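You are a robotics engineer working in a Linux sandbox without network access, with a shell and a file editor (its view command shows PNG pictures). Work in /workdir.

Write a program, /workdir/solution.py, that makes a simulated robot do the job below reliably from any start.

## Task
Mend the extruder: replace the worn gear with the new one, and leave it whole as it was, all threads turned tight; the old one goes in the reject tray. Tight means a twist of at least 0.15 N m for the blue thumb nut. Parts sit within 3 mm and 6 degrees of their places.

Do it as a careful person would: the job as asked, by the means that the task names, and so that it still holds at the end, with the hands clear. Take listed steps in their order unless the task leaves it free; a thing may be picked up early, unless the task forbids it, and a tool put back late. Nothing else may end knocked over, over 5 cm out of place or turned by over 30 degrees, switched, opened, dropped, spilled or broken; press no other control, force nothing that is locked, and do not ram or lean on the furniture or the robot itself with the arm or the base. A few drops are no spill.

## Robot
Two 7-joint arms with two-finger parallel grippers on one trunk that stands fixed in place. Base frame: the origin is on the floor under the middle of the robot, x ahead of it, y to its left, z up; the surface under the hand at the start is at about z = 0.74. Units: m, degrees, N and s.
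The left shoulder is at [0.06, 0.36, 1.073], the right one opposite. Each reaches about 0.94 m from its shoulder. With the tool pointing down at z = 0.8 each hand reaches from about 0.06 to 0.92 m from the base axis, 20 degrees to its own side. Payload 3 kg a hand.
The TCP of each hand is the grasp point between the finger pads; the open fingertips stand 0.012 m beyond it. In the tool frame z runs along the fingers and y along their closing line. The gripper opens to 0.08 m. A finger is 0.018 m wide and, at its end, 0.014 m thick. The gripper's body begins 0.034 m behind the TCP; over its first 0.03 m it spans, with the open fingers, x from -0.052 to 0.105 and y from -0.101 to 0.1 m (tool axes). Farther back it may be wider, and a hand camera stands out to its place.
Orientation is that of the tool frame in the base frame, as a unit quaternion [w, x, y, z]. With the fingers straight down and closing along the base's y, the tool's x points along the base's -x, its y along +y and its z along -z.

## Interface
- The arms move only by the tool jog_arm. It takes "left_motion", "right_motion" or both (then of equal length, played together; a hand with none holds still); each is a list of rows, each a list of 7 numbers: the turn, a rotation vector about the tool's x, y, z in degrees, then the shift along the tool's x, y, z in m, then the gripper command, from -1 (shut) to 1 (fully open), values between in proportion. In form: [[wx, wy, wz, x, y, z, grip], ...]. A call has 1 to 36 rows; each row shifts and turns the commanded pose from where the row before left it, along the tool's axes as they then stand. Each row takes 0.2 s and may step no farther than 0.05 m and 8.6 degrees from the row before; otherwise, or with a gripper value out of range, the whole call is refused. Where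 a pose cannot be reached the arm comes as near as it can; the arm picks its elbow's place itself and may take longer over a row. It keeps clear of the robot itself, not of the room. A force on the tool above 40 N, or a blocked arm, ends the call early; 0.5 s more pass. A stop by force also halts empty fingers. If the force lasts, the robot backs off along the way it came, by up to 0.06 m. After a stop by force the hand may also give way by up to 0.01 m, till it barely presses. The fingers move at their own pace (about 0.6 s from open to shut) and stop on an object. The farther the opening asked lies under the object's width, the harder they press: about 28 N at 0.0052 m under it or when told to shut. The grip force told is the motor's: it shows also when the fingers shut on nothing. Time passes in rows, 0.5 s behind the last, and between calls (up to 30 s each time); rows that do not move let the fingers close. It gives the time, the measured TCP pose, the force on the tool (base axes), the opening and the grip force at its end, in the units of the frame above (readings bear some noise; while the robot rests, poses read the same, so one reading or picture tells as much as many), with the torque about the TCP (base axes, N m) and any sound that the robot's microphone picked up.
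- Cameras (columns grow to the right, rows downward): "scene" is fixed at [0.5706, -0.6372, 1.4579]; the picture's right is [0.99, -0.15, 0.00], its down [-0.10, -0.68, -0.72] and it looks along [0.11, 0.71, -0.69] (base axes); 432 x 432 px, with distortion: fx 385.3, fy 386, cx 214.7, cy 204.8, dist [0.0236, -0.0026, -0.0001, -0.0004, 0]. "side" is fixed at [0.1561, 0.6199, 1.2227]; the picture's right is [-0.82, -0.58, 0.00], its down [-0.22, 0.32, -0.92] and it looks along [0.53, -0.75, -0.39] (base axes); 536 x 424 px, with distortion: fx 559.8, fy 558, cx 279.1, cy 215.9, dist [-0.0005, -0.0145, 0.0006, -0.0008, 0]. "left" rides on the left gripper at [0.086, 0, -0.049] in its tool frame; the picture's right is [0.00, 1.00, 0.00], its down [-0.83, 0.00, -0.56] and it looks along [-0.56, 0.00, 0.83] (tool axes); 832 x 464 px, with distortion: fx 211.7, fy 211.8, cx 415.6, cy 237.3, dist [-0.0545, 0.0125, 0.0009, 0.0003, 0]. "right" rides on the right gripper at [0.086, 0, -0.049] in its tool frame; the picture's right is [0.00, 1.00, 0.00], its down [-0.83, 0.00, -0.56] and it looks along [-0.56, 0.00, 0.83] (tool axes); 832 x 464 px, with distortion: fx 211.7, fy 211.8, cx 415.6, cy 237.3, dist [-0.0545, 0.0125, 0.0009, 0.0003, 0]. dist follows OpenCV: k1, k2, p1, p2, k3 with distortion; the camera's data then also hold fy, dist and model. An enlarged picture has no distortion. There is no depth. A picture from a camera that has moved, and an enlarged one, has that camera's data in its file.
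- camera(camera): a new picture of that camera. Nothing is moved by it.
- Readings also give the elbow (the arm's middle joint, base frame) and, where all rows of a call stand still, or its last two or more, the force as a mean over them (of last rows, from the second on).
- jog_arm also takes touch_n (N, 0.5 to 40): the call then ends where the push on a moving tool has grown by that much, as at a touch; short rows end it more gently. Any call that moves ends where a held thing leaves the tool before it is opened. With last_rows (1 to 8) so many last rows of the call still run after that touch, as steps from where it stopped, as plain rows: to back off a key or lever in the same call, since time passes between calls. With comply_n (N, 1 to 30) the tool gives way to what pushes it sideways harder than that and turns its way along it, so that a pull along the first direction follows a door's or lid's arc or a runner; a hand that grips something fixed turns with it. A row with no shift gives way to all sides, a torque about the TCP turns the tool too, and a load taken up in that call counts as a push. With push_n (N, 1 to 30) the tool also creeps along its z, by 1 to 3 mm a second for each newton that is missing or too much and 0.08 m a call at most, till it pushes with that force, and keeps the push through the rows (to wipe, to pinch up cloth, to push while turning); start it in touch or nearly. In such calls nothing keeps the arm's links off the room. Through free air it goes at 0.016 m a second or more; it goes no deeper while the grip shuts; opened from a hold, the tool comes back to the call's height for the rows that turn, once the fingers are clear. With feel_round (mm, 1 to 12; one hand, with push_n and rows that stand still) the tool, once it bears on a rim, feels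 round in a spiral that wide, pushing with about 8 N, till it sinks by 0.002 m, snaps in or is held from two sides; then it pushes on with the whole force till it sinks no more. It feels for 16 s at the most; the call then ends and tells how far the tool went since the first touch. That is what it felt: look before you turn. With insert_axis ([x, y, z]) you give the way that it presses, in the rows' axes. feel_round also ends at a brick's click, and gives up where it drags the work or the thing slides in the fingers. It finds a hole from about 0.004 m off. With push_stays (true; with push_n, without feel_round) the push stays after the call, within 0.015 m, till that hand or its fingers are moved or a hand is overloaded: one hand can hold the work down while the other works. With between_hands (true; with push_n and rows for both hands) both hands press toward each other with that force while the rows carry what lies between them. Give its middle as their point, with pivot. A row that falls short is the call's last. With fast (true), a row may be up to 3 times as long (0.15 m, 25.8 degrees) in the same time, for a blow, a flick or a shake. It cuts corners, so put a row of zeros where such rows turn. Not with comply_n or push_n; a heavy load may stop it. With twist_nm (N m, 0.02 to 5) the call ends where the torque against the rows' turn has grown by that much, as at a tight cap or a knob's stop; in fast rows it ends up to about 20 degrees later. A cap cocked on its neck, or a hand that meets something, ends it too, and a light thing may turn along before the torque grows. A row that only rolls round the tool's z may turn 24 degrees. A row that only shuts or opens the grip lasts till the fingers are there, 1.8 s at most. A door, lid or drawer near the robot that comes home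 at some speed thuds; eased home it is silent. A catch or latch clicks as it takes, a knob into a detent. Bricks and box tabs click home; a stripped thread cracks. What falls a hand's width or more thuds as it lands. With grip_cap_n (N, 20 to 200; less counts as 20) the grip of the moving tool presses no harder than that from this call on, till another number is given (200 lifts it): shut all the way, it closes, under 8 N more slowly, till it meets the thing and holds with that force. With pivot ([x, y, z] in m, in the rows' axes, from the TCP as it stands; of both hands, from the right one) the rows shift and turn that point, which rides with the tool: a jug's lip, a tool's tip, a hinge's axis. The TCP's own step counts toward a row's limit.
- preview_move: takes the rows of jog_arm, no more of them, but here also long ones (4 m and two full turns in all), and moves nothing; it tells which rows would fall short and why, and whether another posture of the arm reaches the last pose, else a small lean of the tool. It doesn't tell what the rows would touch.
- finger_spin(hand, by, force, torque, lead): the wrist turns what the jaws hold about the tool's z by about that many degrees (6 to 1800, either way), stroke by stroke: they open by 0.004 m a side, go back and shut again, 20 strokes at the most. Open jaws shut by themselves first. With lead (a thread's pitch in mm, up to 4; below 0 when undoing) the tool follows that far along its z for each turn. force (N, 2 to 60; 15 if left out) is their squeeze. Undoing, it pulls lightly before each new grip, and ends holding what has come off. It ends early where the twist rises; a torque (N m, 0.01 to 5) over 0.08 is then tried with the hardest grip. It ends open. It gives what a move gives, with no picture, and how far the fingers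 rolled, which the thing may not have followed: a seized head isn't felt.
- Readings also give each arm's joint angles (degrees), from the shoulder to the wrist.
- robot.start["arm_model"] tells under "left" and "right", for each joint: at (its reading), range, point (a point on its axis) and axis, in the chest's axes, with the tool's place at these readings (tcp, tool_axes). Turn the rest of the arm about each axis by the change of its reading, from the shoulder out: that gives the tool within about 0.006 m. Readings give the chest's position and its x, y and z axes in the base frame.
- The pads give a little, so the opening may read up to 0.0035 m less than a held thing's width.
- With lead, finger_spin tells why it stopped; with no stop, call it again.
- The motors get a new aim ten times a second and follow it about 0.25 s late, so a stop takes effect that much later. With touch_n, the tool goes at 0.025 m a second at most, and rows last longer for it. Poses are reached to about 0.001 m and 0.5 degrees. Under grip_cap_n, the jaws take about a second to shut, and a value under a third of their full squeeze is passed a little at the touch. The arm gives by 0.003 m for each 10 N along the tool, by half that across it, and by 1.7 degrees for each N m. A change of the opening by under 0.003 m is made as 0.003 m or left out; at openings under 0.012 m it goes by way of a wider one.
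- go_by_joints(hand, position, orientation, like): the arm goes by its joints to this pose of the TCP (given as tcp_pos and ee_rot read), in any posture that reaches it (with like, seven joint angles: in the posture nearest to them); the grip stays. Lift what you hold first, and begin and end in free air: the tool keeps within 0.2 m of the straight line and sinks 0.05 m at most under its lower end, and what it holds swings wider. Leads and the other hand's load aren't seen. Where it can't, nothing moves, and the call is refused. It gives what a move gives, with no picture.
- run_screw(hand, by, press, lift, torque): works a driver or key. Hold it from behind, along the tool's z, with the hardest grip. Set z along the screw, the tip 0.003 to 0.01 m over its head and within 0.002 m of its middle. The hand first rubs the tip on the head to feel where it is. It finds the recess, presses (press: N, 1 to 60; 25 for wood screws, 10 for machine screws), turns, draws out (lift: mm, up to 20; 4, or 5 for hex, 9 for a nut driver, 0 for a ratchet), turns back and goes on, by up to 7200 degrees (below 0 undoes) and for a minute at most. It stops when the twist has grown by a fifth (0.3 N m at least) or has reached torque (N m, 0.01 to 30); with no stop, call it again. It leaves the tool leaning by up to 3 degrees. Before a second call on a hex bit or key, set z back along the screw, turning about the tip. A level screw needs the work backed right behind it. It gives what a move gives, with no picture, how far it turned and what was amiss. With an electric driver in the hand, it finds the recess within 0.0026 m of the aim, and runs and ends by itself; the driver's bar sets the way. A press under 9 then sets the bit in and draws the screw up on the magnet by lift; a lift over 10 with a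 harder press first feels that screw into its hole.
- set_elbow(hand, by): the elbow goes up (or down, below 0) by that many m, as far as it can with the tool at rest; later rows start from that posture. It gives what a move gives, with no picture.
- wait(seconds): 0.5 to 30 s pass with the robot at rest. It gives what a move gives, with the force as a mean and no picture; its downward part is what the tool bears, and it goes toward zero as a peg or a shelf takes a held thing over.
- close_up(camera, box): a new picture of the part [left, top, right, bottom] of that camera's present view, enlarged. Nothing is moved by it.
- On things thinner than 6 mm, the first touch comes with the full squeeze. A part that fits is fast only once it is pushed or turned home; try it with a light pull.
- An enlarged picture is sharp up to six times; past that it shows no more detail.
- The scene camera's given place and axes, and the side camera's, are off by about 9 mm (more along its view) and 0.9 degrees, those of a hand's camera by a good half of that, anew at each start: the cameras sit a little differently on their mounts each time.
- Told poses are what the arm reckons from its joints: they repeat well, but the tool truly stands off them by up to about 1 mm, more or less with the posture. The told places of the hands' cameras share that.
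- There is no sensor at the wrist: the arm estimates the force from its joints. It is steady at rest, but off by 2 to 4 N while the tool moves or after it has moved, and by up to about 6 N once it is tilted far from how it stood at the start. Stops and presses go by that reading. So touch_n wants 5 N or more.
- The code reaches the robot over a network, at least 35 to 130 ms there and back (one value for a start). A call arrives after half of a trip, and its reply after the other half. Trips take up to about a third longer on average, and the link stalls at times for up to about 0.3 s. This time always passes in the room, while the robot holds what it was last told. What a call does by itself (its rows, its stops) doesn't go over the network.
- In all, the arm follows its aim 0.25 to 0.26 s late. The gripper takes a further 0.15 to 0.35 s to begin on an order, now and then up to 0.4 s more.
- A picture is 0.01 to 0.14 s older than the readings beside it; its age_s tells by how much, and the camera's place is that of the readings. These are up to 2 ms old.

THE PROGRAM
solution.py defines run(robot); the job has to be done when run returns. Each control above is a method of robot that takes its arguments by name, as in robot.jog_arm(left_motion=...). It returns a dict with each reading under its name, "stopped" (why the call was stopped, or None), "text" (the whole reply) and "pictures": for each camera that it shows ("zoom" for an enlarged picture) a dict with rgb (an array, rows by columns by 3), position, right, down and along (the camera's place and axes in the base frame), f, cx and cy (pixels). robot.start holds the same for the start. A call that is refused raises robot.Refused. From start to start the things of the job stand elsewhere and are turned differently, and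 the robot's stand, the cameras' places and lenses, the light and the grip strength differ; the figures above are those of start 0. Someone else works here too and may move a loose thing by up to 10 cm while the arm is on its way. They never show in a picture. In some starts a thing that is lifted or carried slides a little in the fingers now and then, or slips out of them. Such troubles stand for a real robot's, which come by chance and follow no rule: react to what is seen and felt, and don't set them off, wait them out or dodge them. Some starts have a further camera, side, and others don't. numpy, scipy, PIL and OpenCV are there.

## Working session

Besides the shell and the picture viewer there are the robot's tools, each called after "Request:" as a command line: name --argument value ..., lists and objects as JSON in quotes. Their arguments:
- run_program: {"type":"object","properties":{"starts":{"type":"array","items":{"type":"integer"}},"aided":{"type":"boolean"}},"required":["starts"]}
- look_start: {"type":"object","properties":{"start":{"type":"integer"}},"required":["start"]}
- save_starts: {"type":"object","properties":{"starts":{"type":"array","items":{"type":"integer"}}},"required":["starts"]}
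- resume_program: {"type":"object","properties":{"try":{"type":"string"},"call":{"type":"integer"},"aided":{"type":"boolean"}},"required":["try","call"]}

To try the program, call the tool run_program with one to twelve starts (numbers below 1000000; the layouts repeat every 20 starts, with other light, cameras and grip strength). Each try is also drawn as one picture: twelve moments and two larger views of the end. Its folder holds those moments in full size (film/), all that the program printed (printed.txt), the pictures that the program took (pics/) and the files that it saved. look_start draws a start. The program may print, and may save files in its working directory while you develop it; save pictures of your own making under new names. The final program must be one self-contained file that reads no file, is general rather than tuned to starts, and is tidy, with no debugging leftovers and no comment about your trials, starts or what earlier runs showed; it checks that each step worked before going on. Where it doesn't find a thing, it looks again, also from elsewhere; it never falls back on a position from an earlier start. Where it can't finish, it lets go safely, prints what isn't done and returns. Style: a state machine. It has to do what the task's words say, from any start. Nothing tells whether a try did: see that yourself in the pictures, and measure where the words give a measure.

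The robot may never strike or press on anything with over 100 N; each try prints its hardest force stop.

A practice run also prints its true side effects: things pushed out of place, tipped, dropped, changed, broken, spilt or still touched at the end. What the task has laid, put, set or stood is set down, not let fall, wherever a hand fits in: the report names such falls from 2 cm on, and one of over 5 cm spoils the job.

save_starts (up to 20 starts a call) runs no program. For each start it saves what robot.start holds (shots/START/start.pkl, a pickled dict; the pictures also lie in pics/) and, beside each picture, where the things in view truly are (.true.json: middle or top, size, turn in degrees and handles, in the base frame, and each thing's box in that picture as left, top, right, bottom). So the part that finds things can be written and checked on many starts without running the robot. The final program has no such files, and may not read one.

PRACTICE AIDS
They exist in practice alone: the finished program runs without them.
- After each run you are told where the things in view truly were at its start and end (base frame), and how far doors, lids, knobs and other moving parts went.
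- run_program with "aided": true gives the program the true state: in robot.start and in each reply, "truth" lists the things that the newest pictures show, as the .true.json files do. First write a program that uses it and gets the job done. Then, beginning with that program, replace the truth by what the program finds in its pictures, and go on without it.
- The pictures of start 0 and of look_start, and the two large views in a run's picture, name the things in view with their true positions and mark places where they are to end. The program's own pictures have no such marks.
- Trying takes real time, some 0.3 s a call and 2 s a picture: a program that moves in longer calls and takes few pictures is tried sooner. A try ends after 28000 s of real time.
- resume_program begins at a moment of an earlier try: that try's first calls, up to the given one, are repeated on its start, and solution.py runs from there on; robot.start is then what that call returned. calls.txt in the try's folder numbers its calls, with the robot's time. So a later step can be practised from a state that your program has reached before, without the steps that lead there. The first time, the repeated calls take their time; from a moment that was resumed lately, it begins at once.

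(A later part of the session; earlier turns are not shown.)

```bash
cd /workdir && cat src/1_geom.py
```

```text
"""Replace the worn gear of an extruder and leave the extruder whole.

The hand cameras are calibrated on the fingers and the extruder. Things are found by laying the outlines of
simple solid models on the edges in the pictures. A state machine moves one part at a time and checks each move.
"""
from contextlib import suppress
from enum import Enum, auto
from functools import lru_cache
from itertools import product

import cv2
import numpy as np
from scipy.spatial.transform import Rotation

MM = 1e-3
TABLE = 0.74  # about the height of the table top


# ---------------------------------------------------------------- poses

def unit(v):
    return v / np.maximum(np.linalg.norm(v, axis=-1, keepdims=True), 1e-12)


def pose(shift=(0, 0, 0), turn=(0, 0, 0)):
    """A 4 x 4 transform from a shift and a rotation vector in degrees."""
    m = np.eye(4)
    m[:3, :3] = cv2.Rodrigues(np.radians(np.asarray(turn, float)))[0]
    m[:3, 3] = shift
    return m


def upright(position, yaw):
    return pose(position, (0, 0, yaw))


def raised(m, height):
    return pose((0, 0, height)) @ m


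def backed(m, distance):
    """The pose moved along its own z."""
    return m @ pose((0, 0, distance))


def nudged(m, x):
    """The pose shifted by x[:3] and turned by x[3:], in its own axes."""
    return m @ pose(x[:3], x[3:])


def turned(m, turn):
    """The pose turned where it is, by a rotation vector in the base's axes."""
    return nudged(m, (0, 0, 0, *(np.asarray(turn) @ m[:3, :3])))


def apply(m, points):
    return np.asarray(points) @ m[:3, :3].T + m[:3, 3]


def inverse(m):
    out = np.eye(4)
    out[:3, :3] = m[:3, :3].T
    out[:3, 3] = -m[:3, 3] @ m[:3, :3]
    return out


def turn_of(m):
    return Rotation.from_matrix(m[:3, :3]).as_rotvec(degrees=True)


def heading(m):
    return np.degrees(np.arctan2(m[1, 0] - m[0, 1], m[0, 0] + m[1, 1]))


def azimuth(v):
    return np.degrees(np.arctan2(v[1], v[0]))


def tilt(m):
    return np.degrees(np.arccos(np.clip(m[2, 2], -1, 1)))


def pitch_of(m):
    """The part of the tilt that is about the y axis."""
    return np.degrees(np.arctan2(m[0, 2], m[2, 2]))


def leaned(m, angle):
    return m @ pose(turn=(0, angle, 0))


def canted(m, angle):
    return m @ pose(turn=(angle, 0, 0))


def cant_of(m):
    """The part of the tilt that is about the x axis."""
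    return np.degrees(np.arcsin(np.clip(-m[1, 2], -1, 1)))


def apart(a, b):
    return np.linalg.norm(a[:3, 3] - b[:3, 3])


def is_near(a, b, distance, degrees):
    return apart(a, b) < distance and np.linalg.norm(turn_of(inverse(a) @ b)) < degrees


def wrap(angle, about=0, period=360):
    """The equivalent of the angle that is nearest to another."""
    return about + (angle - about + period / 2) % period - period / 2


def steps(limit, pitch):
    count = int(limit / pitch + 1e-6)
    return np.arange(-count, count + 1) * pitch


def grid(xs, ys, zs=(0,)):
    return np.stack(np.meshgrid(xs, ys, zs, indexing='ij'), -1).reshape(-1, 3).astype(float)


def square(limit, pitch):
    """Level shifts of up to a limit, pitch apart."""
    return grid(steps(limit, pitch), steps(limit, pitch))


# ---------------------------------------------------------------- solids

# A tint is a mix of R, G and B that is higher on a solid than beside it.
RED, BLUE, YELLOW = (1, -0.5, -0.5), (-0.9, -0.1, 1), (0.7, 0.3, -1)
LIGHT, DARK, ANY = (0.4, 0.4, 0.4), (-0.4, -0.4, -0.4), (0, 0, 0)
BULK = (ANY, 0)  # the look of a solid that hides and obstructs but is not looked for


class Solid:
    """A convex solid, given as a stack of polygons (mm), with points spread along its edges."""

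    def __init__(self, rings, tint=ANY, weight=1.0):
        rings = np.asarray(rings, float) * MM
        ahead = np.roll(rings, -1, axis=1)
        along = ahead - rings
        sides = unit(np.cross(along[:-1] + along[1:], np.diff(rings, axis=0)))
        caps = unit(np.cross(along[[0, -1], 0], along[[0, -1], 1])) * [[-1], [1]]
        faces = np.concatenate([[caps[0] + 0 * rings[0]], sides, [caps[1] + 0 * rings[0]]])
        start, end, one, two = (np.concatenate([a.reshape(-1, 3), b.reshape(-1, 3)]) for a, b in (
            (rings, rings[:-1]), (ahead, rings[1:]), (faces[:-1], sides), (faces[1:], np.roll(sides, 1, axis=1))))
        counts = np.maximum(1, np.round(np.linalg.norm(end - start, axis=1) / (1.7 * MM))).astype(int)
        edge = np.repeat(np.arange(len(counts)), counts)
        share = (np.arange(len(edge)) - np.searchsorted(edge, edge) + 0.5) / counts[edge]
        points = start[edge] + share[:, None] * (end - start)[edge]
        self.corners = rings.reshape(-1, 3)
        self.skin = np.concatenate([self.corners, points[::3]])
        self.points, edge = (points, edge) if weight else (points[:0], edge[:0])
        self.tangents, self.one, self.two = unit(end - start)[edge], one[edge], two[edge]
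        self.tints = np.tile(np.array(tint, float), (len(edge), 1))
        self.weights = np.full(len(edge), weight, float)
        self.marks = np.full(len(edge), np.ptp(rings[..., 2]) < 0.1 * MM)
        normals = np.concatenate([caps, sides.reshape(-1, 3)])
        self.planes = np.column_stack([normals, -(normals @ self.corners.T).max(axis=1)])


def rectangle(x, y, z):
    """x and y are ranges; a single number stands for plus and minus that."""
    (x0, x1), (y0, y1) = ((-v, v) if np.isscalar(v) else sorted(v) for v in (x, y))
    return [(x0, y0, z), (x1, y0, z), (x1, y1, z), (x0, y1, z)]


def box(x, y, z, *look):
    return Solid([rectangle(x, y, level) for level in z], *look)


def lathe(profile, *look, x=0, facets=24):
    """A round solid from its (radius, height) pairs."""
    angles = np.arange(facets) * 2 * np.pi / facets
    circle = np.column_stack([np.cos(angles), np.sin(angles), 0 * angles]) * (1 + (np.pi / facets) ** 2 / 2)
    return Solid([circle * radius + [x, 0, height] for radius, height in profile], *look)


def disc(radius, height, *look, **layout):
    """A round mark, or the mouth of a hole, on a top or bottom face."""
    return lathe([(radius, height - 0.01), (radius, height + 0.01)], *look, **layout)


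class Shape:
    """A rigid thing made of convex solids."""

    def __init__(self, *solids):
        self.solids = solids
        for name in ('points', 'tangents', 'one', 'two', 'tints', 'weights', 'marks', 'corners', 'skin', 'planes'):
            setattr(self, name, np.concatenate([getattr(s, name) for s in solids]))
        self.first_planes = np.cumsum([0] + [len(s.planes) for s in solids[:-1]])

    def hides(self, points, eye, margin):
        """Which of the points lie behind or in the shape, grown by margin, as seen from the eye."""
        near = self.planes[:, :3] @ points.T + self.planes[:, 3:] - margin
        far = (self.planes[:, :3] @ eye + self.planes[:, 3] - margin)[:, None]
        crossing = near / np.where(near == far, 1e-12, near - far)
        enter = np.maximum.reduceat(np.where(near > 0, np.where(far > 0, 2, crossing), 0), self.first_planes)
        leave = np.minimum.reduceat(np.where(far > 0, crossing, 1), self.first_planes)
        return (enter < leave).any(axis=0)

    def distance(self, points):
        """About how far each point is from the shape; below 0 inside."""
        heights = self.planes[:, :3] @ points.T + self.planes[:, 3:]
        return np.maximum.reduceat(heights, self.first_planes).min(axis=0)

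    def bottom(self, at):
        """The height of the lowest point of the shape at a pose."""
        return apply(at, self.corners)[:, 2].min()


def gap(one, one_at, two, two_at):
    """About the distance between two placed shapes; below 0 where they overlap."""
    between = inverse(one_at) @ two_at
    return min(one.distance(apply(between, two.skin)).min(), two.distance(apply(inverse(between), one.skin)).min())


# ---------------------------------------------------------------- the things' shapes (mm)

# The origin of the extruder, the tray and the board is at the level of the board's top; x is their long axis.
STUD = 46
EXTRUDER = Shape(
    box(69.8, 44.8, (0, 8.7), DARK, 0.5), box(21, 21, (8.7, 49), *BULK), box(57.6, 22.9, (49, 54), RED),
    lathe([(3.75, 54), (3.75, 101.9), (2.55, 103.1)], ANY, 2, facets=16),
    *[lathe([(7, 54), (7, 78)], *BULK, x=x, facets=12) for x in (STUD, -STUD)],
    *[lathe([(2.95, 78), (2.95, 90.6), (1.95, 91.6)], x=x, facets=12) for x in (STUD, -STUD)])
PLATE_TOP, COVER_TOP = 54 * MM, 86 * MM
TRAY_FLOOR, BOARD_THICKNESS = 4 * MM, 8 * MM
TRAY = Shape(box(47.5, 38.3, (0, TRAY_FLOOR / MM), *BULK),
             *[box((s * 45.5, s * 49.6), 39.9, (0, 24.3), ANY) for s in (1, -1)],
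             *[box(49.6, (s * 36, s * 39.9), (0, 24.3), ANY) for s in (1, -1)])
TRAY_OUTLINE = Shape(Solid([rectangle(47.5, 38.3, 1.3), rectangle(49.6, 39.9, 24.3)], RED))
BOARD = Shape(box(370, 145, (-BOARD_THICKNESS / MM, 0), *BULK))
BOARD_OUTLINE = Shape(box(370, 145, (-1, 0), BLUE))

# The origin of a part is its middle.
NEW_GEAR = Shape(lathe([(8.3, -7.85), (9.5, -6.6), (9.5, -1.5)], YELLOW),
                 lathe([(9, -1.5), (9, 7.25), (8.4, 7.85)], YELLOW), *[disc(4.1, z, ANY, 0.5) for z in (7.85, -7.85)])
WORN_GEAR = Shape(lathe([(9.5, -7.5), (9.5, -0.6)], BLUE), lathe([(9, -0.6), (9, 7.6), (8.5, 8.3)]),
                  *[disc(5, z, DARK, 0.5) for z in (8.3, -7.5)])
BEARING = Shape(lathe([(10.4, -3.5), (10.8, -3.1), (10.8, 3.35), (10.4, 3.75)]),
                disc(9.2, 3.75, DARK), disc(6.2, 3.77, LIGHT), disc(9.2, -3.5, DARK), disc(6.2, -3.52, LIGHT))
COVER = Shape(box(57.9, 17.85, (-4, 3.8)),
              *[disc(r, z, x=x, facets=16) for r, x in ((4.7, 0), (3.6, STUD), (3.6, -STUD)) for z in (3.8, -4)])
NUT = Shape(lathe([(7.2, -7), (11.8, -4), (11.8, 6), (9.7, 7.2)], BLUE, 0.5), disc(5.9, 7.2, YELLOW, 2),
            disc(7.2, -7, LIGHT), disc(3.3, -7.02, DARK))
WHEEL = Shape(lathe([(8.2, -7), (14.9, -4.8), (14.4, 5.9), (13.4, 7)], YELLOW), disc(4.3, -7, DARK, 2))
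UPSIDE_DOWN = pose(turn=(0, 180, 0))

# A hand's frame is the tool's, turned so that z points up from the TCP and the camera is towards -x.
TOOL = np.diag([-1.0, 1.0, -1.0, 1.0])


def finger_bulk(opening):
    half = opening / 2 / MM
    return [solid for s in (1, -1) for solid in (
        box(9, (s * half, s * (half + 14.4)), (-12.1, 6), *BULK),
        Solid([rectangle(9, (s * (half + 8), s * (half + 16)), 6),
               rectangle(9, (s * (half + 24), s * (half + 36)), 34)], *BULK))]


@lru_cache(maxsize=None)
def hand_bulk(opening):
    """The room that the fingers, the palm, the box beside it, the camera and the wrist take up."""
    return Shape(*finger_bulk(opening), Solid([rectangle(21, 101, 34), rectangle(33, 104, 110)], *BULK),
                 box((20, 52), 25, (44, 92), *BULK),
                 Solid([rectangle((x, -20), 23, z) for x, z in ((-95, 46), (-106, 56), (-106, 110))], *BULK),
                 lathe([(80, 110), (145, 200), (145, 270)], *BULK, facets=12))


@lru_cache(maxsize=None)
def hand_outline(opening):
    """What the camera sees of its own hand: the dark pads, the fingers behind them and the palm."""
    half = opening / 2 / MM
    pads = [solid for s in (1, -1) for solid in (
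        box(8.57, (s * (half + 1), s * (half + 9.39)), (-9.25, 6.09), DARK),
        box(9.07, (s * (half - 0.3), s * (half + 2.5)), (-9.75, 6.59), *BULK),
        box(8.47, (s * (half + 9.39), s * (half + 14)), (-9.25, 6.09), *BULK))]
    return Shape(*pads, *finger_bulk(opening)[1::2], box(32, 101, (34, 90), *BULK))


# ---------------------------------------------------------------- finding outlines in pictures

class View:
    """An undistorted picture, and the hand that took it as it then stood."""

    def __init__(self, picture, hand):
        self.rgb = np.asarray(picture['rgb'], np.float32)
        self.f, self.centre = picture['f'], np.array([picture['cx'], picture['cy']])
        self.size = np.array(self.rgb.shape[1::-1])
        self.hand, self.hand_pose, self.fingers = hand, hand.pose, hand_outline(round(hand.opening, 4))
        self.softened = {}

    @property
    def camera(self):
        return self.hand_pose @ self.hand.mount

    def pixels(self, points):
        """Where points, given in the camera's frame, fall in the picture."""
        return self.f * points[..., :2] / np.maximum(points[..., 2:], 1e-3) + self.centre

    def shows(self, pixels):
        return ((pixels > 3) & (pixels < self.size - 4)).all(axis=-1)

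    def in_sight(self, points, blockers):
        """Which points lie in the picture and behind none of the placed shapes, all in the camera's frame."""
        seen = self.shows(self.pixels(points)) & (points[:, 2] > 0.02)
        for shape, where in blockers:
            back = inverse(where)
            seen[seen] = ~shape.hides(apply(back, points[seen]), back[:3, 3], 0.5 * MM)
        return seen

    def soft(self, width):
        if width not in self.softened:
            self.softened[width] = cv2.GaussianBlur(self.rgb, (0, 0), width)
        return self.softened[width]

    def ripple(self, at, radius, height):
        """How much the brightness varies from tooth to gap on the near side of a ring round a part."""
        eye = apply(inverse(at), self.camera[:3, 3])
        angles = np.radians(azimuth(eye) + steps(60, 1.5))
        ring = np.column_stack([radius * np.cos(angles), radius * np.sin(angles), height + 0 * angles])
        colours = sample(self.soft(0.75), self.pixels(apply(inverse(self.camera) @ at, ring))[None])[0]
        levels = np.log(colours.sum(axis=1) + 30)
        return np.median(abs(levels[10:] - 2 * levels[5:-5] + levels[:-10]))

    def saturation(self, shape, at, others):
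        """How far from grey the picture mostly is inside a placed shape, where nothing hides that."""
        _, _, seen, blockers = self.arrange(shape, at, others)
        points = apply(seen, 0.75 * shape.points)
        colours = sample(self.soft(1.0), self.pixels(points)[None])[0][self.in_sight(points, blockers)]
        return np.median(np.ptp(colours, axis=1) / (colours.max(axis=1) + 30)) if len(colours) else 0

    def arrange(self, shape, at, others, camera=None):
        """A placed shape and the placed shapes that may hide it, in the camera's frame."""
        back = inverse(self.camera if camera is None else camera)
        blockers = list(others) + ([] if shape is self.fingers else [(self.fingers, self.hand_pose)])
        return self, shape, back @ at, [(other, back @ where) for other, where in blockers]


def sample(image, pixels):
    return cv2.remap(image, pixels.astype(np.float32), None, cv2.INTER_LINEAR, borderMode=cv2.BORDER_REPLICATE)


def outline(view, shape, seen, blockers):
    """The points of a shape's outline that the view shows, their outward normals in the picture, and their weights.

    The weights add up to 1, or to less where much of the outline is out of sight.
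    """
    eye = inverse(seen)[:3, 3]
    rays = eye - shape.points
    edge_on = shape.marks & (abs(unit(rays)[:, 2]) < 0.3)
    index = np.flatnonzero(((rays * shape.one).sum(1) * (rays * shape.two).sum(1) < 0) & ~edge_on)
    index = index[~shape.hides(shape.points[index], eye, -0.05 * MM)]
    whole = shape.weights[index].sum()
    index = index[view.in_sight(apply(seen, shape.points[index]), blockers)]
    normals = np.cross(shape.tangents[index], rays[index])
    normals *= np.sign((normals * (shape.one + shape.two)[index]).sum(1))[:, None]
    weights = shape.weights[index]
    return index, unit((normals @ seen[:3, :3].T)[:, :2]), weights / max(weights.sum(), 0.5 * whole, 1)


def falloff(change, tints, leniency=0.0):
    """How much each tint falls in a change of colour; without a tint, how large the change is."""
    size = 0.6 * np.linalg.norm(change, axis=-1)
    tinted = np.maximum(-np.einsum('nkc,nc->nk', change, tints), leniency * size)
    return np.where(tints.any(axis=1)[:, None], tinted, size)


class Match:
    """The edges in a picture that lie within reach (m) of a shape's outline."""

    def __init__(self, view, shape, seen, blockers, reach):
        index, self.normals, self.shares = outline(view, shape, seen, blockers)
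        self.view, self.points, self.weights = view, shape.points[index], shape.weights[index]
        placed = apply(seen, self.points)
        pixels, self.scale = view.pixels(placed), placed[:, 2] / view.f
        self.edges, self.clarity = pixels, 0 * self.weights
        if len(index) == 0:
            return
        span = np.maximum(reach / self.scale, 2.0)[:, None]
        offsets = steps(span.max() + 4, 1)
        line = pixels[:, None] + offsets[:, None] * self.normals[:, None]
        along = self.normals[:, None, ::-1] * [1.3, -1.3]
        colours = sum(sample(view.rgb, line + k * along) for k in (-1, 0, 1)) / 3
        slopes = cv2.filter2D(colours, -1, np.array([[-1, -3, -4, 0, 4, 3, 1]]) / 26)
        fall = falloff(slopes, shape.tints[index], 0.2)
        peaks = (fall >= np.roll(fall, 1, 1)) & (fall > np.roll(fall, -1, 1)) & (abs(offsets) <= span + 0.5)
        contrast = fall / (colours.mean(axis=2) + 30)
        merit = np.sqrt(np.clip(contrast, 0, 0.1)) * peaks * np.exp(-(offsets / span) ** 2)
        rows, best = np.arange(len(index)), merit.argmax(axis=1).clip(1, len(offsets) - 2)
        before, top, after = (fall[rows, best + k] for k in (-1, 0, 1))
        fraction = np.clip((after - before) / np.maximum(2 * (2 * top - before - after), 1e-6), -1, 1)
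        self.edges = pixels + (offsets[best] + fraction)[:, None] * self.normals
        self.clarity = np.clip((contrast[rows, best] - 0.006) / 0.02, 0, 1) * (merit[rows, best] > 0)

    def misses(self, seen):
        """How far (m) the edges lie outside the outline at this pose."""
        return ((self.edges - self.view.pixels(apply(seen, self.points))) * self.normals).sum(1) * self.scale

    def support(self, seen):
        """The share of the outline that lies on an edge."""
        close = abs(self.misses(seen)) < 0.5 * MM + 0.7 * self.scale
        return self.shares @ (self.clarity * close)


def adjust(layout, spread, reach):
    """Find the parameters that lay outlines on the edges within reach of them.

    layout(x) lists arranged shapes; spread tells about how far each parameter may stray from 0.
    Gives the parameters and the support of each outline.
    """
    spread = np.asarray(spread, float)
    free = np.flatnonzero(spread)
    x = np.zeros(len(spread))

    def misses(values):
        return np.concatenate([m.misses(item[2]) for m, item in zip(matches, layout(values))])

    for span in (reach, 0.7 * reach, 0.5 * reach, 1 * MM, 0.7 * MM):
        matches = [Match(*item, span) for item in layout(x)]
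        miss = misses(x)
        slopes = np.column_stack([(misses(x + 1e-4 * np.diag(spread)[i]) - miss) / 1e-4 for i in free])
        trust = np.concatenate([m.weights * m.clarity / (0.6 * MM + m.scale) ** 2 for m in matches])
        blur = np.concatenate([0.15 * MM + 0.3 * m.scale for m in matches])
        step = np.zeros(len(free))
        for slack in span * np.array([1, 0.5, 0.3, 0.3]):
            weighted = slopes.T * trust / (1 + ((miss + slopes @ step) / (blur + slack)) ** 2) ** 2
            step = -np.linalg.solve(weighted @ slopes + np.eye(len(free)), weighted @ miss + x[free] / spread[free])
        x[free] += step * spread[free]
    return x, [m.support(item[2]) for m, item in zip(matches, layout(x))]


def refine(views, shape, at, others, spread, reach=2.5 * MM, frame=np.eye(4)):
    """The pose near a given one that fits the views best, and its mean support.

    spread is that of the shifts along the frame's axes and of the turns about them.
    """
    arranged = [view.arrange(shape, at, others) for view in views]
    own_axes = np.kron(np.eye(2), at[:3, :3].T @ frame[:3, :3])
    x, supports = adjust(lambda x: [(v, s, nudged(seen, own_axes @ x), b) for v, s, seen, b in arranged], spread, reach)
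    return nudged(at, own_axes @ x), np.mean(supports)


def scores(view, shape, seen, blockers, shifts, pitch):
    """How well an outline fits when moved by each of the shifts (camera's axes), which lie pitch apart."""
    index, normals, shares = outline(view, shape, seen, blockers)
    if len(index) == 0:
        return np.zeros(len(shifts))
    stride = 1 + len(index) // 100
    index, normals, shares = index[::stride], normals[::stride], shares[::stride] * stride
    points = apply(seen, shape.points[index])
    width = max(0.75, round(2 * pitch * view.f / points[:, 2].mean()) / 4)
    soft, pixels = view.soft(width), view.pixels(points[:, None] + shifts)
    across = normals[:, None] * width
    along = across[..., ::-1] * [1, -1]
    inner, outer = sample(soft, pixels - across), sample(soft, pixels + across)
    askew = 0.3 * np.linalg.norm(sample(soft, pixels + along) - sample(soft, pixels - along), axis=-1)
    contrast = (falloff(outer - inner, shape.tints[index]) - askew) / ((inner + outer).mean(axis=2) / 2 + 30)
    return shares @ (np.clip(contrast / 0.12, 0, 1) * view.shows(pixels))


def search(view, members, starts, shifts, pitch, others=()):
    """For each start, the best of the shifts (base axes); as (score, pose), best first.

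    members is a shape, or lists shapes with their poses in a common frame.
    """
    members = [(members, np.eye(4))] if isinstance(members, Shape) else members
    found, moves = [], shifts @ view.camera[:3, :3]
    for start in starts:
        placed = [(shape, start @ local) for shape, local in members]
        total = np.mean([scores(*view.arrange(*item, [p for p in placed if p is not item] + list(others)), moves, pitch)
                         for item in placed], axis=0)
        found.append((total.max(), pose(shifts[total.argmax()]) @ start))
    return sorted(found, key=lambda item: -item[0])


def search_around(view, shape, starts, radius, pitch):
    """The same over a wide level area, tile by tile."""
    tiles = [pose(centre) @ start for centre in square(radius + 0.029, 0.06) for start in starts]
    return search(view, shape, tiles, square(0.03, pitch), pitch)
```

```bash
cd /workdir && cat src/2_hand.py src/3_bench.py
```

```text
# ---------------------------------------------------------------- hands

class Mishap(Exception):
    """A step went wrong in a way that another attempt may mend."""


class OutOfReach(Mishap):
    """The arm does not get to a pose."""


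class GiveUp(Exception):
    """The job can't be finished."""


def split(m):
    """A hand's pose as its yaw and its lean, a rotation vector in the axes that the yaw leaves."""
    yaw = heading(m)
    return yaw, turn_of(pose(turn=(0, 0, -yaw)) @ m)


def is_by_faces(local):
    """Whether fingers close on the end faces of a part that has this pose in the hand."""
    return abs(cant_of(local)) > 45


class Hand:
    """One arm with its gripper and camera."""

    TRAVEL, CARRY, CAREFUL, CREEP = 0.04, 0.025, 0.005, 0.002  # m for each row of 0.2 s
    WIDE_OPEN = 0.08
    GIVE = 0.3 * MM  # how far the arm yields to each newton along the tool

    def __init__(self, robot, side, yaws, home_yaw, turns):
        self.robot, self.side = robot, side
        self.yaws, self.home_yaw = yaws, home_yaw  # the range of its yaw, and the yaw at which it usually works
        self.turns = turns  # the turns from that yaw at which it looks at things from different sides
        self.reading = robot.start
        self.asked = self.WIDE_OPEN
        self.load = None
        self.calibrated = False
        self.easy_posture = self.read('joint angles')
        self.shoulder = np.add(robot.start['chest position'], robot.start['arm_model'][side]['point'][0])
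        picture = robot.start['pictures'][side]
        camera = np.eye(4)
        camera[:3] = np.column_stack([picture[key] for key in ('right', 'down', 'along', 'position')])
        camera[:3, :3] = Rotation.from_matrix(camera[:3, :3]).as_matrix()
        self.mount = inverse(self.pose) @ camera
        self.lens = np.array([[picture['f'], 0, picture['cx']], [0, picture['f'], picture['cy']], [0, 0, 1]])
        self.distortion = np.array(picture.get('dist', [0] * 5), float)
        self.picture_size = np.array(np.shape(picture['rgb'])[1::-1])

    def read(self, name):
        return np.array(self.reading[f'{self.side}_{name}'], float)

    @property
    def pose(self):
        m = pose(self.read('tcp_pos'))
        m[:3, :3] = Rotation.from_quat(np.roll(self.read('ee_rot'), -1)).as_matrix()
        return m @ TOOL

    @property
    def position(self):
        return self.read('tcp_pos')

    @property
    def opening(self):
        return float(self.read('opening'))

    @property
    def push(self):
        """The upward force on the hand."""
        return self.read('wrist_force')[2]

    @property
    def twist(self):
        """The torque on the hand about the vertical."""
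        return self.read('moment')[2]

    @property
    def contorted(self):
        """Whether the upper arm has rolled so far that the wrist is short of room to turn."""
        return abs(self.read('joint angles')[2]) > 45

    def unwound(self, yaw):
        return wrap(yaw, np.mean(self.yaws))

    @property
    def yaw(self):
        return self.unwound(heading(self.pose))

    def can_turn_to(self, yaw):
        return self.yaws[0] <= self.unwound(yaw) <= self.yaws[1]

    def is_at(self, target, tolerance, degrees):
        return is_near(self.pose, target, tolerance, degrees)

    def within_reach(self, at):
        """The nearest pose to this one at which the arm is neither stretched nor folded."""
        out = (at[:3, 3] - self.shoulder) * [1, 1, 0]
        return pose(unit(out) * np.clip(np.linalg.norm(out), 0.34, 0.76) - out) @ at

    def heard(self, sound):
        return any('heard' in line and sound in line for line in self.reading['text'].splitlines())

    def row(self, step=np.eye(4)):
        """The row for a step in the hand's own axes."""
        step = TOOL @ step @ TOOL
        return [float(v) for v in (*turn_of(step), *step[:3, 3], 2 * self.asked / self.WIDE_OPEN - 1)]

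    def play(self, rows, **options):
        """Run rows. Tells whether a stop that the options ask for ended them."""
        for first in range(0, len(rows), 36):
            try:
                self.reading = self.robot.jog_arm(**{f'{self.side}_motion': rows[first:first + 36]}, **options)
            except self.robot.Refused as refusal:
                raise Mishap(f'a move was refused: {refusal}')
            stopped = self.reading['stopped']
            if self.load and ('left the tool' in (stopped or '') or self.opening < 0.4 * self.load.height):
                part, self.load = self.load, None
                part.lose()
                raise Mishap(f'the {part.name} slipped from the fingers')
            if stopped and not options:
                raise Mishap(f'the {self.side} hand was {stopped}')
            if stopped:
                return True
        return False

    def path(self, target, pace):
        start = self.pose
        (yaw0, lean0), (yaw1, lean1) = split(start), split(target)
        a = np.array([*start[:3, 3], self.unwound(yaw0), *lean0])
        b = np.array([*target[:3, 3], self.unwound(yaw1), *lean1])
        count = int(max(apart(start, target) / pace, np.linalg.norm((b - a)[3:]) / 7.5)) + 1
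        poses = [upright(v[:3], v[3]) @ pose(turn=v[4:]) for v in np.linspace(a, b, count + 1)]
        return [self.row(inverse(here) @ there) for here, there in zip(poses, poses[1:])]

    def go(self, target, pace=None):
        """Go straight to a pose through free air."""
        pace = pace or (self.CARRY if self.load else self.TRAVEL)
        for slowing in (1, 2, 4):
            self.play(self.path(target, pace / slowing) + [self.row()])
            if self.is_at(target, 6 * MM, 4):
                return
        raise OutOfReach(f'the {self.side} hand does not get to its aim')

    def reach(self, target, tolerance=0.4 * MM, degrees=0.5):
        """Take out what is left of the error after a move."""
        for _ in range(3):
            if self.is_at(target, tolerance, degrees):
                return
            self.go(target, self.CAREFUL)
        if not self.is_at(target, 2 * MM, 2):
            raise OutOfReach(f'the {self.side} hand does not get to its aim')

    def feel(self, target, force=8, pace=CAREFUL):
        """Go slowly to a pose. Tells whether a touch ended the move before."""
        return self.play(self.path(target, pace), touch_n=force)

    def approach(self, target):
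        """Go slowly to a pose that should be free."""
        if self.feel(target, 10):
            raise Mishap(f'the {self.side} hand met something on its way')

    def shift(self, height, pace=CREEP):
        """Move the hand's aim up or down, whatever it bears on."""
        count = int(np.ceil(abs(height) / pace))
        self.play([self.row(pose(self.pose[2, :3] * height / count))] * count)

    def straighten(self):
        """Take up an easy posture at the same place, which has to be well up in free air."""
        try:
            self.reading = self.robot.go_by_joints(hand=self.side, position=self.position.tolist(),
                                                   orientation=[0, 0, 1, 0], like=self.easy_posture.tolist())
        except self.robot.Refused as refusal:
            print(f'The {self.side} arm keeps its posture: {refusal}')

    def grip(self, opening):
        self.asked = min(opening, self.WIDE_OPEN)
        self.play([self.row()])

    def holds(self, part):
        """Whether the opening suits the part: by its sides, by its faces or, if it was canted, in between."""
        cant = abs(cant_of(inverse(self.pose) @ part.pose))
        least, most = part.height if cant > 25 else part.width, part.width if cant < 65 else part.height
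        return least - 4 * MM < self.opening < most + 2 * MM

    def close_on(self, part):
        self.grip(0)
        if not self.holds(part):
            raise Mishap(f'the fingers did not close on the {part.name}')

    def rolling(self, angle, climb=0.0, about=(0, 0, 0)):
        """Rows that turn the hand about its z through a point of its own, and raise it meanwhile."""
        count = max(1, int(np.ceil(abs(angle) / 24)))
        step = upright(about, angle / count) @ pose(self.pose[2, :3] * climb / count - about)
        return [[0.0, 0.0, float(-angle / count)] + self.row(step)[3:]] * count

    def look(self, points=None, margin=0.01):
        """A picture of the whole view, or one enlarged to take in the points (base frame) and a margin."""
        low, high = np.zeros(2), self.picture_size
        if points is not None:
            seen = apply(inverse(self.pose @ self.mount), points)
            seen[:, 2] = np.maximum(seen[:, 2], 0.4 * np.linalg.norm(seen, axis=1))
            pixels = cv2.projectPoints(seen, np.zeros(3), np.zeros(3), self.lens, self.distortion)[0][:, 0]
            border = margin * self.lens[0, 0] / seen[:, 2].mean()
            low, high = np.clip([pixels.min(0) - border, pixels.max(0) + border], 0, self.picture_size)
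            half = np.maximum((high - low) / 2, self.picture_size / 12)
            middle = np.clip((low + high) / 2, half, self.picture_size - half)
            low, high = middle - half, middle + half
        reply = self.robot.close_up(camera=self.side, box=[int(round(v)) for v in (*low, *high)])
        return View(reply['pictures']['zoom'], self)


# ---------------------------------------------------------------- what is known about the bench

LEANS = (0, -12, 20, -24, 34, -33, 46)  # about the hand's y; with these the fingertips are still its lowest points
BERTH = 0.005  # the room that is left free round a loose part and the hand that will take it


def righting_lean(local):
    """The lean of the hand that brings a part that has this pose in it most nearly upright."""
    return np.clip(-turn_of(local)[1], min(LEANS), max(LEANS))


class Thing:
    """A shape at a pose, which may ride on another thing or on a hand."""

    def __init__(self, name, shape):
        self.name, self.shape = name, shape
        self.carrier, self.local, self.known = None, np.eye(4), False

    @property
    def pose(self):
        return self.local if self.carrier is None else self.carrier.pose @ self.local

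    @property
    def position(self):
        return self.pose[:3, 3]

    def put(self, at, carrier=None):
        self.carrier, self.local, self.known = carrier, at if carrier is None else inverse(carrier.pose) @ at, True

    def lose(self):
        self.put(self.pose)
        self.known = False

    def corners(self):
        return apply(self.pose, self.shape.corners)


class Part(Thing):
    """A part of the extruder. Lengths are in mm: its width in the fingers and its height, how far over its middle
    the TCP holds it, the middle's place on the extruder, and the height of the top of the pin that it goes on.
    """

    def __init__(self, name, shape, width, height, hold, seat, pin_top, fixing=None, yaw=0, period=30, flat=False):
        super().__init__(name, shape)
        self.width, self.height, self.hold = width * MM, height * MM, hold * MM
        self.seat = upright(np.array(seat) * MM, yaw)
        self.entry = (pin_top + height / 2 - seat[2]) * MM  # the height over the seat at which it meets the pin
        self.fixing = fixing
        self.period = period  # turns by this angle leave its outline as it is
        self.round = period < 180
        self.flat = flat  # it is the same either way up
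        self.clear_opening = self.width + 0.014
        self.room = hand_bulk(self.clear_opening)  # what the hand takes up as it comes for the part
        self.berth = BERTH

    def ways_to_lie(self, on_edge=True):
        if not self.round:
            return [canted(upright((0, 0, 0), yaw), cant) for yaw in range(0, 180, 6) for cant in (0, 90)]
        ways = [np.eye(4)] + [leaned(upright((0, 0, 0), yaw), 90) for yaw in range(0, 180, 45) if on_edge]
        return ways + ([] if self.flat else [way @ UPSIDE_DOWN for way in ways])

    def is_off_colour(self, view, at, others=()):
        """Whether a view is too colourful at a pose for a part that is grey."""
        return not np.ptp(self.shape.tints, axis=1).any() and view.saturation(self.shape, at, others) > 0.16

    def is_on_edge(self, at):
        return self.round and 15 < tilt(at) < 165

    def has_heading(self, at):
        """Whether a turn about the vertical changes the part's outline at this pose."""
        return not self.round or self.is_on_edge(at)

    def places_to_hold(self):
        """Poses of the hand with the loose part between its fingers, and how makeshift each is."""
        at = self.pose
        if not self.round:
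            for side, askew, shift in product((0, 180), (0, -8, 8), (0, -25, 25, -48, 48)):
                place = upright(apply(at, (shift * MM, 0, 0)), azimuth(at[:3, 0]) + side + askew)
                cant = wrap(cant_of(inverse(place) @ at), 0, 90)
                for taken_up in np.sign(cant) * np.arange(0, min(abs(cant), 20) + 1, 6):
                    yield canted(place, taken_up), 30 * abs(askew) + 12 * abs(shift) + 40 * abs(cant - taken_up)
            return
        if self.is_on_edge(at):
            turns = [(azimuth(at[:3, 2]) + side + askew, 15 * abs(askew))
                     for side in range(0, 360, 90) for askew in (0, -20, 20)]
        else:
            turns = [(heading(at) + turn, 20 * (turn % self.period > 0)) for turn in range(0, 360, 15)]
        for (yaw, makeshift), shift in product(turns, (0, -4, 4)):
            yield upright(self.position, yaw) @ pose((shift * MM, 0, 0)), makeshift + 75 * abs(shift)

    def ways_to_hold(self):
        """The same at all leans, with the fingers just over what the part lies on, or a little higher."""
        for (place, makeshift), lean in product(self.places_to_hold(), LEANS):
            hold = leaned(place, lean)
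            lowest = max(0, self.shape.bottom(self.pose) + 1.8 * MM - self.room.bottom(hold))
            hold = raised(hold, self.hold if max(tilt(hold), tilt(self.pose)) < 5 else lowest)
            for extra in (0, 1.5, 3.5):
                yield raised(hold, extra * MM), makeshift + 100 * extra

    def in_fingers(self, hold):
        """How the part sits in a hand that shuts on it at a pose: the fingers centre it and turn it square."""
        local = inverse(hold) @ self.pose
        cant = 90 * np.sign(cant_of(local)) * is_by_faces(local)
        if not self.round:
            pitch = wrap(azimuth(local[::2, 0] * [1, -1]), 0, 180)
        else:
            pitch = 0 if cant else pitch_of(local)
        return canted(pose((local[0, 3], 0, local[2, 3]), (0, pitch, 0)), cant)

    def sits_well(self):
        """Whether the part sits so squarely in the fingers that it can be fitted."""
        x, y, z = self.local[:3, 3]
        square_enough = tilt(self.local) < (3 if self.fixing == 'thread' else 6)
        return square_enough and np.hypot(x, y) < 3 * MM and -4 * MM < z + self.hold < 1.2 * MM

    def resting(self, at, floor):
        """The pose moved up or down till the part rests on a floor."""
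        return raised(at, floor - self.shape.bottom(at))

    def release_pose(self, local, point, yaw, lean):
        """The hand's pose at a yaw and a lean that has the part over a point, and it or the hand down at its level."""
        hold = leaned(upright((0, 0, 0), yaw), lean)
        if is_by_faces(local) and not self.round:
            hold = canted(hold, 20)  # so that it topples from its edge
        bottom = min(self.shape.bottom(hold @ local), self.room.bottom(hold))
        return pose(point - [*(hold @ local)[:2, 3], bottom]) @ hold


class Bench:
    """The things on the board, where they were last seen, and where the board was seen to be bare."""

    CELL = 2 * MM

    def __init__(self):
        self.extruder, self.tray, self.board = Thing('extruder', EXTRUDER), Thing('tray', TRAY), Thing('board', BOARD)
        self.worn_gear = Part('worn gear', WORN_GEAR, 18, 16, 12.5, (0, 0, 62), 103)
        self.new_gear = Part('new gear', NEW_GEAR, 18, 16, 12.5, (0, 0, 62), 103)
        self.bearing = Part('bearing', BEARING, 22, 7, 9.5, (0, 0, 73.5), 103, flat=True)
        self.cover = Part('cover', COVER, 36, 8, 9, (0, 0, 82), 103, period=180, flat=True)
        self.nuts = [Part('thumb nut', NUT, 24, 14, 7.5, (x, 0, 93), 91.3, 'thread') for x in (-STUD, STUD)]
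        self.wheel = Part('feed wheel', WHEEL, 30, 14, 6, (0, 0, 100), 103, 'push fit', yaw=15)
        self.fitted = [self.worn_gear, self.bearing, self.cover, *self.nuts, self.wheel]
        for part in self.fitted:
            part.put(part.seat, self.extruder)
        self.parts = self.fitted + [self.new_gear]
        xs, ys = (steps(half, self.CELL) for half in BOARD.corners.max(axis=0)[:2])
        self.cells = grid(xs, ys).reshape(len(xs), len(ys), 3)
        self.bare = np.zeros(self.cells.shape[:2], bool)
        self.cluttered = self.bare.copy()

    @property
    def level(self):
        """The height of the board's top."""
        return self.extruder.position[2] if self.extruder.known else TABLE + BOARD_THICKNESS

    def placed(self, *skipped):
        """The shapes and poses of the things on the board, but for some."""
        return [(t.shape, t.pose) for t in (self.extruder, self.tray, *self.parts) if t.known and t not in skipped]

    def loose(self, *skipped):
        return [part for part in self.parts if part.known and part.carrier is None and part not in skipped]

    def assembly(self):
        return [self.extruder] + [part for part in self.parts if part.known and part.carrier is self.extruder]

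    def assembly_members(self):
        """The shapes that show of the extruder, with their poses in its frame."""
        parts = self.assembly()[1:]
        if self.cover in parts:
            parts = [part for part in parts if part.seat[2, 3] >= self.cover.seat[2, 3]]
        return [(EXTRUDER, np.eye(4))] + [(part.shape, part.local) for part in parts]

    def is_in_tray(self, part):
        offset = apply(inverse(self.tray.pose), part.position)
        return part in self.loose() and (abs(offset) < TRAY.corners.max(axis=0)).all()

    def settled(self, part, at):
        """The nearest pose in which a loose part lies steadily on the level face under it."""
        plumb = at[:3, 3] - np.outer(np.arange(0, 0.1, 0.5 * MM), (0, 0, 1))
        floor = self.level - BOARD_THICKNESS
        for shape, where in self.placed(part) + [(BOARD, self.board.pose)]:
            floor = plumb[shape.distance(apply(inverse(where), plumb)) < 0.25 * MM, 2].max(initial=floor)
        angle = 90 * round(tilt(at) / 90) % (180 if part.flat else 360) * part.round
        return part.resting(leaned(upright(at[:3, 3], azimuth(at[:3, 2 if angle == 90 else 0])), angle), floor)

    def past_far_edge(self, points):
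        """How far points lie beyond the board's far edge, behind which other things stand."""
        across = self.board.pose[:3, 1] * np.sign(self.board.pose[0, 1])
        return (points - self.board.position) @ across - BOARD.corners[:, 1].max()

    def could_lie(self, part, at):
        """Whether a part may have this pose, given the other things. Loose ones may have been nudged."""
        loose = self.loose(part)
        return (self.past_far_edge(at[:3, 3]) < 0.04
                and all(other.shape.distance(apply(inverse(other.pose), at[None, :3, 3]))[0] > 0 for other in loose)
                and all(gap(part.shape, at, *other) > -3 * MM for other in self.placed(part, *loose)))

    def places_to_search(self, part):
        """Points all over the board, beside it and on the extruder; those near where the part last was come first."""
        places = [(*part.position[:2], self.level), *apply(self.board.pose, grid(steps(0.3, 0.15), steps(0.15, 0.15))),
                  *(self.extruder.position + [0, 0, top] for top in (PLATE_TOP, COVER_TOP))]
        return sorted(np.array(places), key=lambda place: np.linalg.norm((place - part.position)[:2]))

    def guess_poses(self, views, part, near):
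        """Rough poses of a loose part near a point that fit two views: lying steadily, and tipped from there."""
        def sighted(starts, limit, pitch, orders):
            found = []
            for first, second in orders:
                for score, at in search(first, part.shape, starts, square(limit, pitch), pitch):
                    line_of_sight = np.outer(steps(0.03, 1 * MM), unit(at[:3, 3] - first.camera[:3, 3]))
                    more, at = search(second, part.shape, [at], line_of_sight, 2 * MM)[0]
                    found.append((score + more, at))
            return [at for _, at in sorted(found, key=lambda item: -item[0])]

        guesses = sighted([pose(near) @ way for way in part.ways_to_lie()], 20 * MM, 2 * MM, (views, views[::-1]))[:8]
        turns = grid(steps(45, 15), steps(45, 15), steps(4, 4) if not part.round else (0,))
        tipped = [turned(at, turn) for at in guesses for turn in turns]
        return guesses + sighted(tipped, 5 * MM, 1.25 * MM, [views])[:5]

    def evidence(self, views, part, at):
        """The support for a loose part's pose in views whose places are a little off. A bare outline counts less."""
        shape, others = part.shape, self.placed(part)
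        if not self.could_lie(part, at) or any(part.is_off_colour(view, at, others) for view in views):
            return 0
        marked = any(shape.marks[outline(*view.arrange(shape, at, others))[0]].any() for view in views)
        each = [refine([view], shape, at, others, [0.5 * MM] * 2 + [0] * 4, 1.5 * MM)[1] for view in views]
        return np.mean(each) - (0 if marked else 0.25)

    def locate(self, views, part, near):
        """The pose of a loose part near a point, however it lies, that fits two views best; and its support."""
        shape, others = part.shape, self.placed(part)
        poses = []
        for at in self.guess_poses(views, part, near):
            for reach in (3.5 * MM, 2.5 * MM, 1.5 * MM):
                at, _ = refine(views, shape, at, others, [3 * MM] * 3 + [8] * 3, reach)
            level = [2 * MM, 2 * MM, 0.3 * MM, 0, 0, 5 * part.has_heading(at)]
            poses += [(at, 0.1)] + [(refine(views, shape, self.settled(part, lying), others, level)[0], 0)
                                    for lying in [at] + ([] if part.flat else [at @ UPSIDE_DOWN])]
        fits = [(at, self.evidence(views, part, at) - doubt) for at, doubt in poses]
        at, support = max(fits, key=lambda fit: fit[1])
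        upper, lower = (views[1].ripple(at, 9.2 * MM, height) for height in (4 * MM, -4 * MM))
        teeth_up = part is self.new_gear and upper > lower  # its ends differ by the teeth alone, which belong below
        if teeth_up or part.flat and tilt(at) > 90:
            at = at @ UPSIDE_DOWN
        return at, support

    def note_clutter(self, view):
        """Note where a view shows bare board, and where it shows sharp edges that belong to no known thing."""
        back = inverse(view.camera)
        seen = apply(back @ self.board.pose, self.cells)
        pixels, per_mm = view.pixels(seen), MM * view.f / (view.camera[2, 3] - self.level)
        covered = np.zeros(view.rgb.shape[:2], np.uint8)
        for shape, at in self.placed() + [(view.fingers, view.hand_pose)]:
            for solid in shape.solids:
                corners = apply(back @ at, solid.corners)
                corners = view.pixels(corners[corners[:, 2] > 0.002]).astype(np.int32)
                if len(corners) > 2:
                    cv2.fillConvexPoly(covered, cv2.convexHull(corners), 255)
        sharp = abs(np.log((view.soft(1.0) + 20) / (view.soft(2.5) + 20))).mean(axis=2) > 0.04
        sharp = cv2.morphologyEx(sharp.astype(np.uint8) * 255, cv2.MORPH_OPEN, np.ones((2, 2), np.uint8))
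        covered, sharp = (sample(cv2.dilate(mask, np.ones((2 * int(by * per_mm) + 3,) * 2, np.uint8)), pixels) > 0
                          for mask, by in ((covered, 4), (sharp, 1)))
        fresh = view.shows(pixels) & ~covered & (seen[..., 2] > 0.02) & (np.linalg.norm(seen, axis=-1) < 0.36)
        self.bare[fresh], self.cluttered[fresh] = ~sharp[fresh], sharp[fresh]

    def under(self, shape, at, margin):
        """The board's cells that a placed shape stands on or comes low over."""
        points = apply(inverse(at) @ self.board.pose, self.cells + [0, 0, 6 * MM])
        near = np.linalg.norm(points, axis=-1) < np.linalg.norm(shape.corners, axis=1).max() + 2 * margin
        near[near] = shape.distance(points[near]) < margin
        return near

    def footprint(self, part, at, hold, margin):
        """The board's cells that a part at a pose and the hand round it need."""
        return self.under(part.shape, at, margin) | self.under(part.room, hold, margin)

    def clearance(self, part, hold):
        """How near the hand comes to a known thing as it comes in along its fingers to hold a part."""
        near = [(shape, at) for shape, at in self.placed(part) if apart(at, hold) < 0.4]
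        return min([1] + [gap(part.room, backed(hold, back), *item) for item in near for back in (0, 0.015, 0.03, 0.05)])

    def overhang(self, hand_pose):
        """How far the hand juts out over the board's far edge; the higher up, the more room there is."""
        corners = apply(hand_pose, hand_bulk(Hand.WIDE_OPEN).corners)
        room = 0.3 * np.maximum(0, corners[:, 2] - hand_pose[2, 3] - 0.04)
        return max(0.0, (self.past_far_edge(corners) - room).max())

    def parking_pose(self, part, hand, failed=()):
        """The hand's pose for setting the held part down, as upright as the hand can lean it.

        Where the board allows it, this leaves room to take up the other parts and to set the cover down. Parts go
        near the extruder; one that is held at a slant goes farther out, with the wrist swung towards the robot.
        """
        taken = ~self.bare
        for other in self.loose():
            taken |= self.footprint(other, other.pose, raised(other.pose, other.hold), other.berth)
        usual = wrap(heading(self.board.pose), hand.home_yaw, 180)
        if self.cover.carrier is self.extruder:
            local = pose((0, 0, -self.cover.hold))
            reserved = next(self.poses_among(taken, self.cover, local, usual, 0, hand, 0.37), None)
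            if reserved is not None:
                taken |= self.footprint(self.cover, reserved @ local, reserved, BERTH)
        lean, turns, distance = righting_lean(part.local), [heading(part.seat)], 0
        if part.round and abs(lean) > 15:
            turns, distance = np.sign(lean * usual) * np.array([30, 0, 60]), 0.27
        for share, cells, turn in product((1, 0.7, 0), (taken, ~self.bare), turns):
            for hold in self.poses_among(cells, part, part.local, usual + turn, share * lean, hand, distance):
                if not any(is_near(hold, other, 0.06, 10) for other in failed):
                    return hold
        return None

    def poses_among(self, taken, part, local, yaw, lean, hand, distance):
        """Poses for setting a part down clear of the taken cells, best so far to the hand's side of the extruder."""
        middle = part.release_pose(local, self.board.position, yaw, lean)
        needed = self.footprint(part, middle @ local, middle, 0.007).astype(np.float32)
        rim = min(taken.shape) // 2
        crowded = cv2.filter2D(np.pad(taken, rim, constant_values=True).astype(np.float32), -1, needed)
        spots = apply(self.board.pose, self.cells[::3, ::3][crowded[rim:-rim:3, rim:-rim:3] < 0.5])
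        x, y, _ = (spots - self.extruder.position).T
        cramped = np.maximum(0, 0.44 - np.linalg.norm((spots - hand.shoulder)[:, :2], axis=1))
        for i in np.argsort(abs(abs(y) - distance) + (1 if abs(lean) > 15 else 0.2) * abs(x) + cramped):
            hold = pose(spots[i] - self.board.position) @ middle
            if y[i] * np.sign(hand.shoulder[1]) > 0.125 and self.overhang(hold) < 0.02 \
                    and gap(part.room, hold, EXTRUDER, self.extruder.pose) > 0.01 and self.clearance(part, hold) > 0.01:
                yield hold
```

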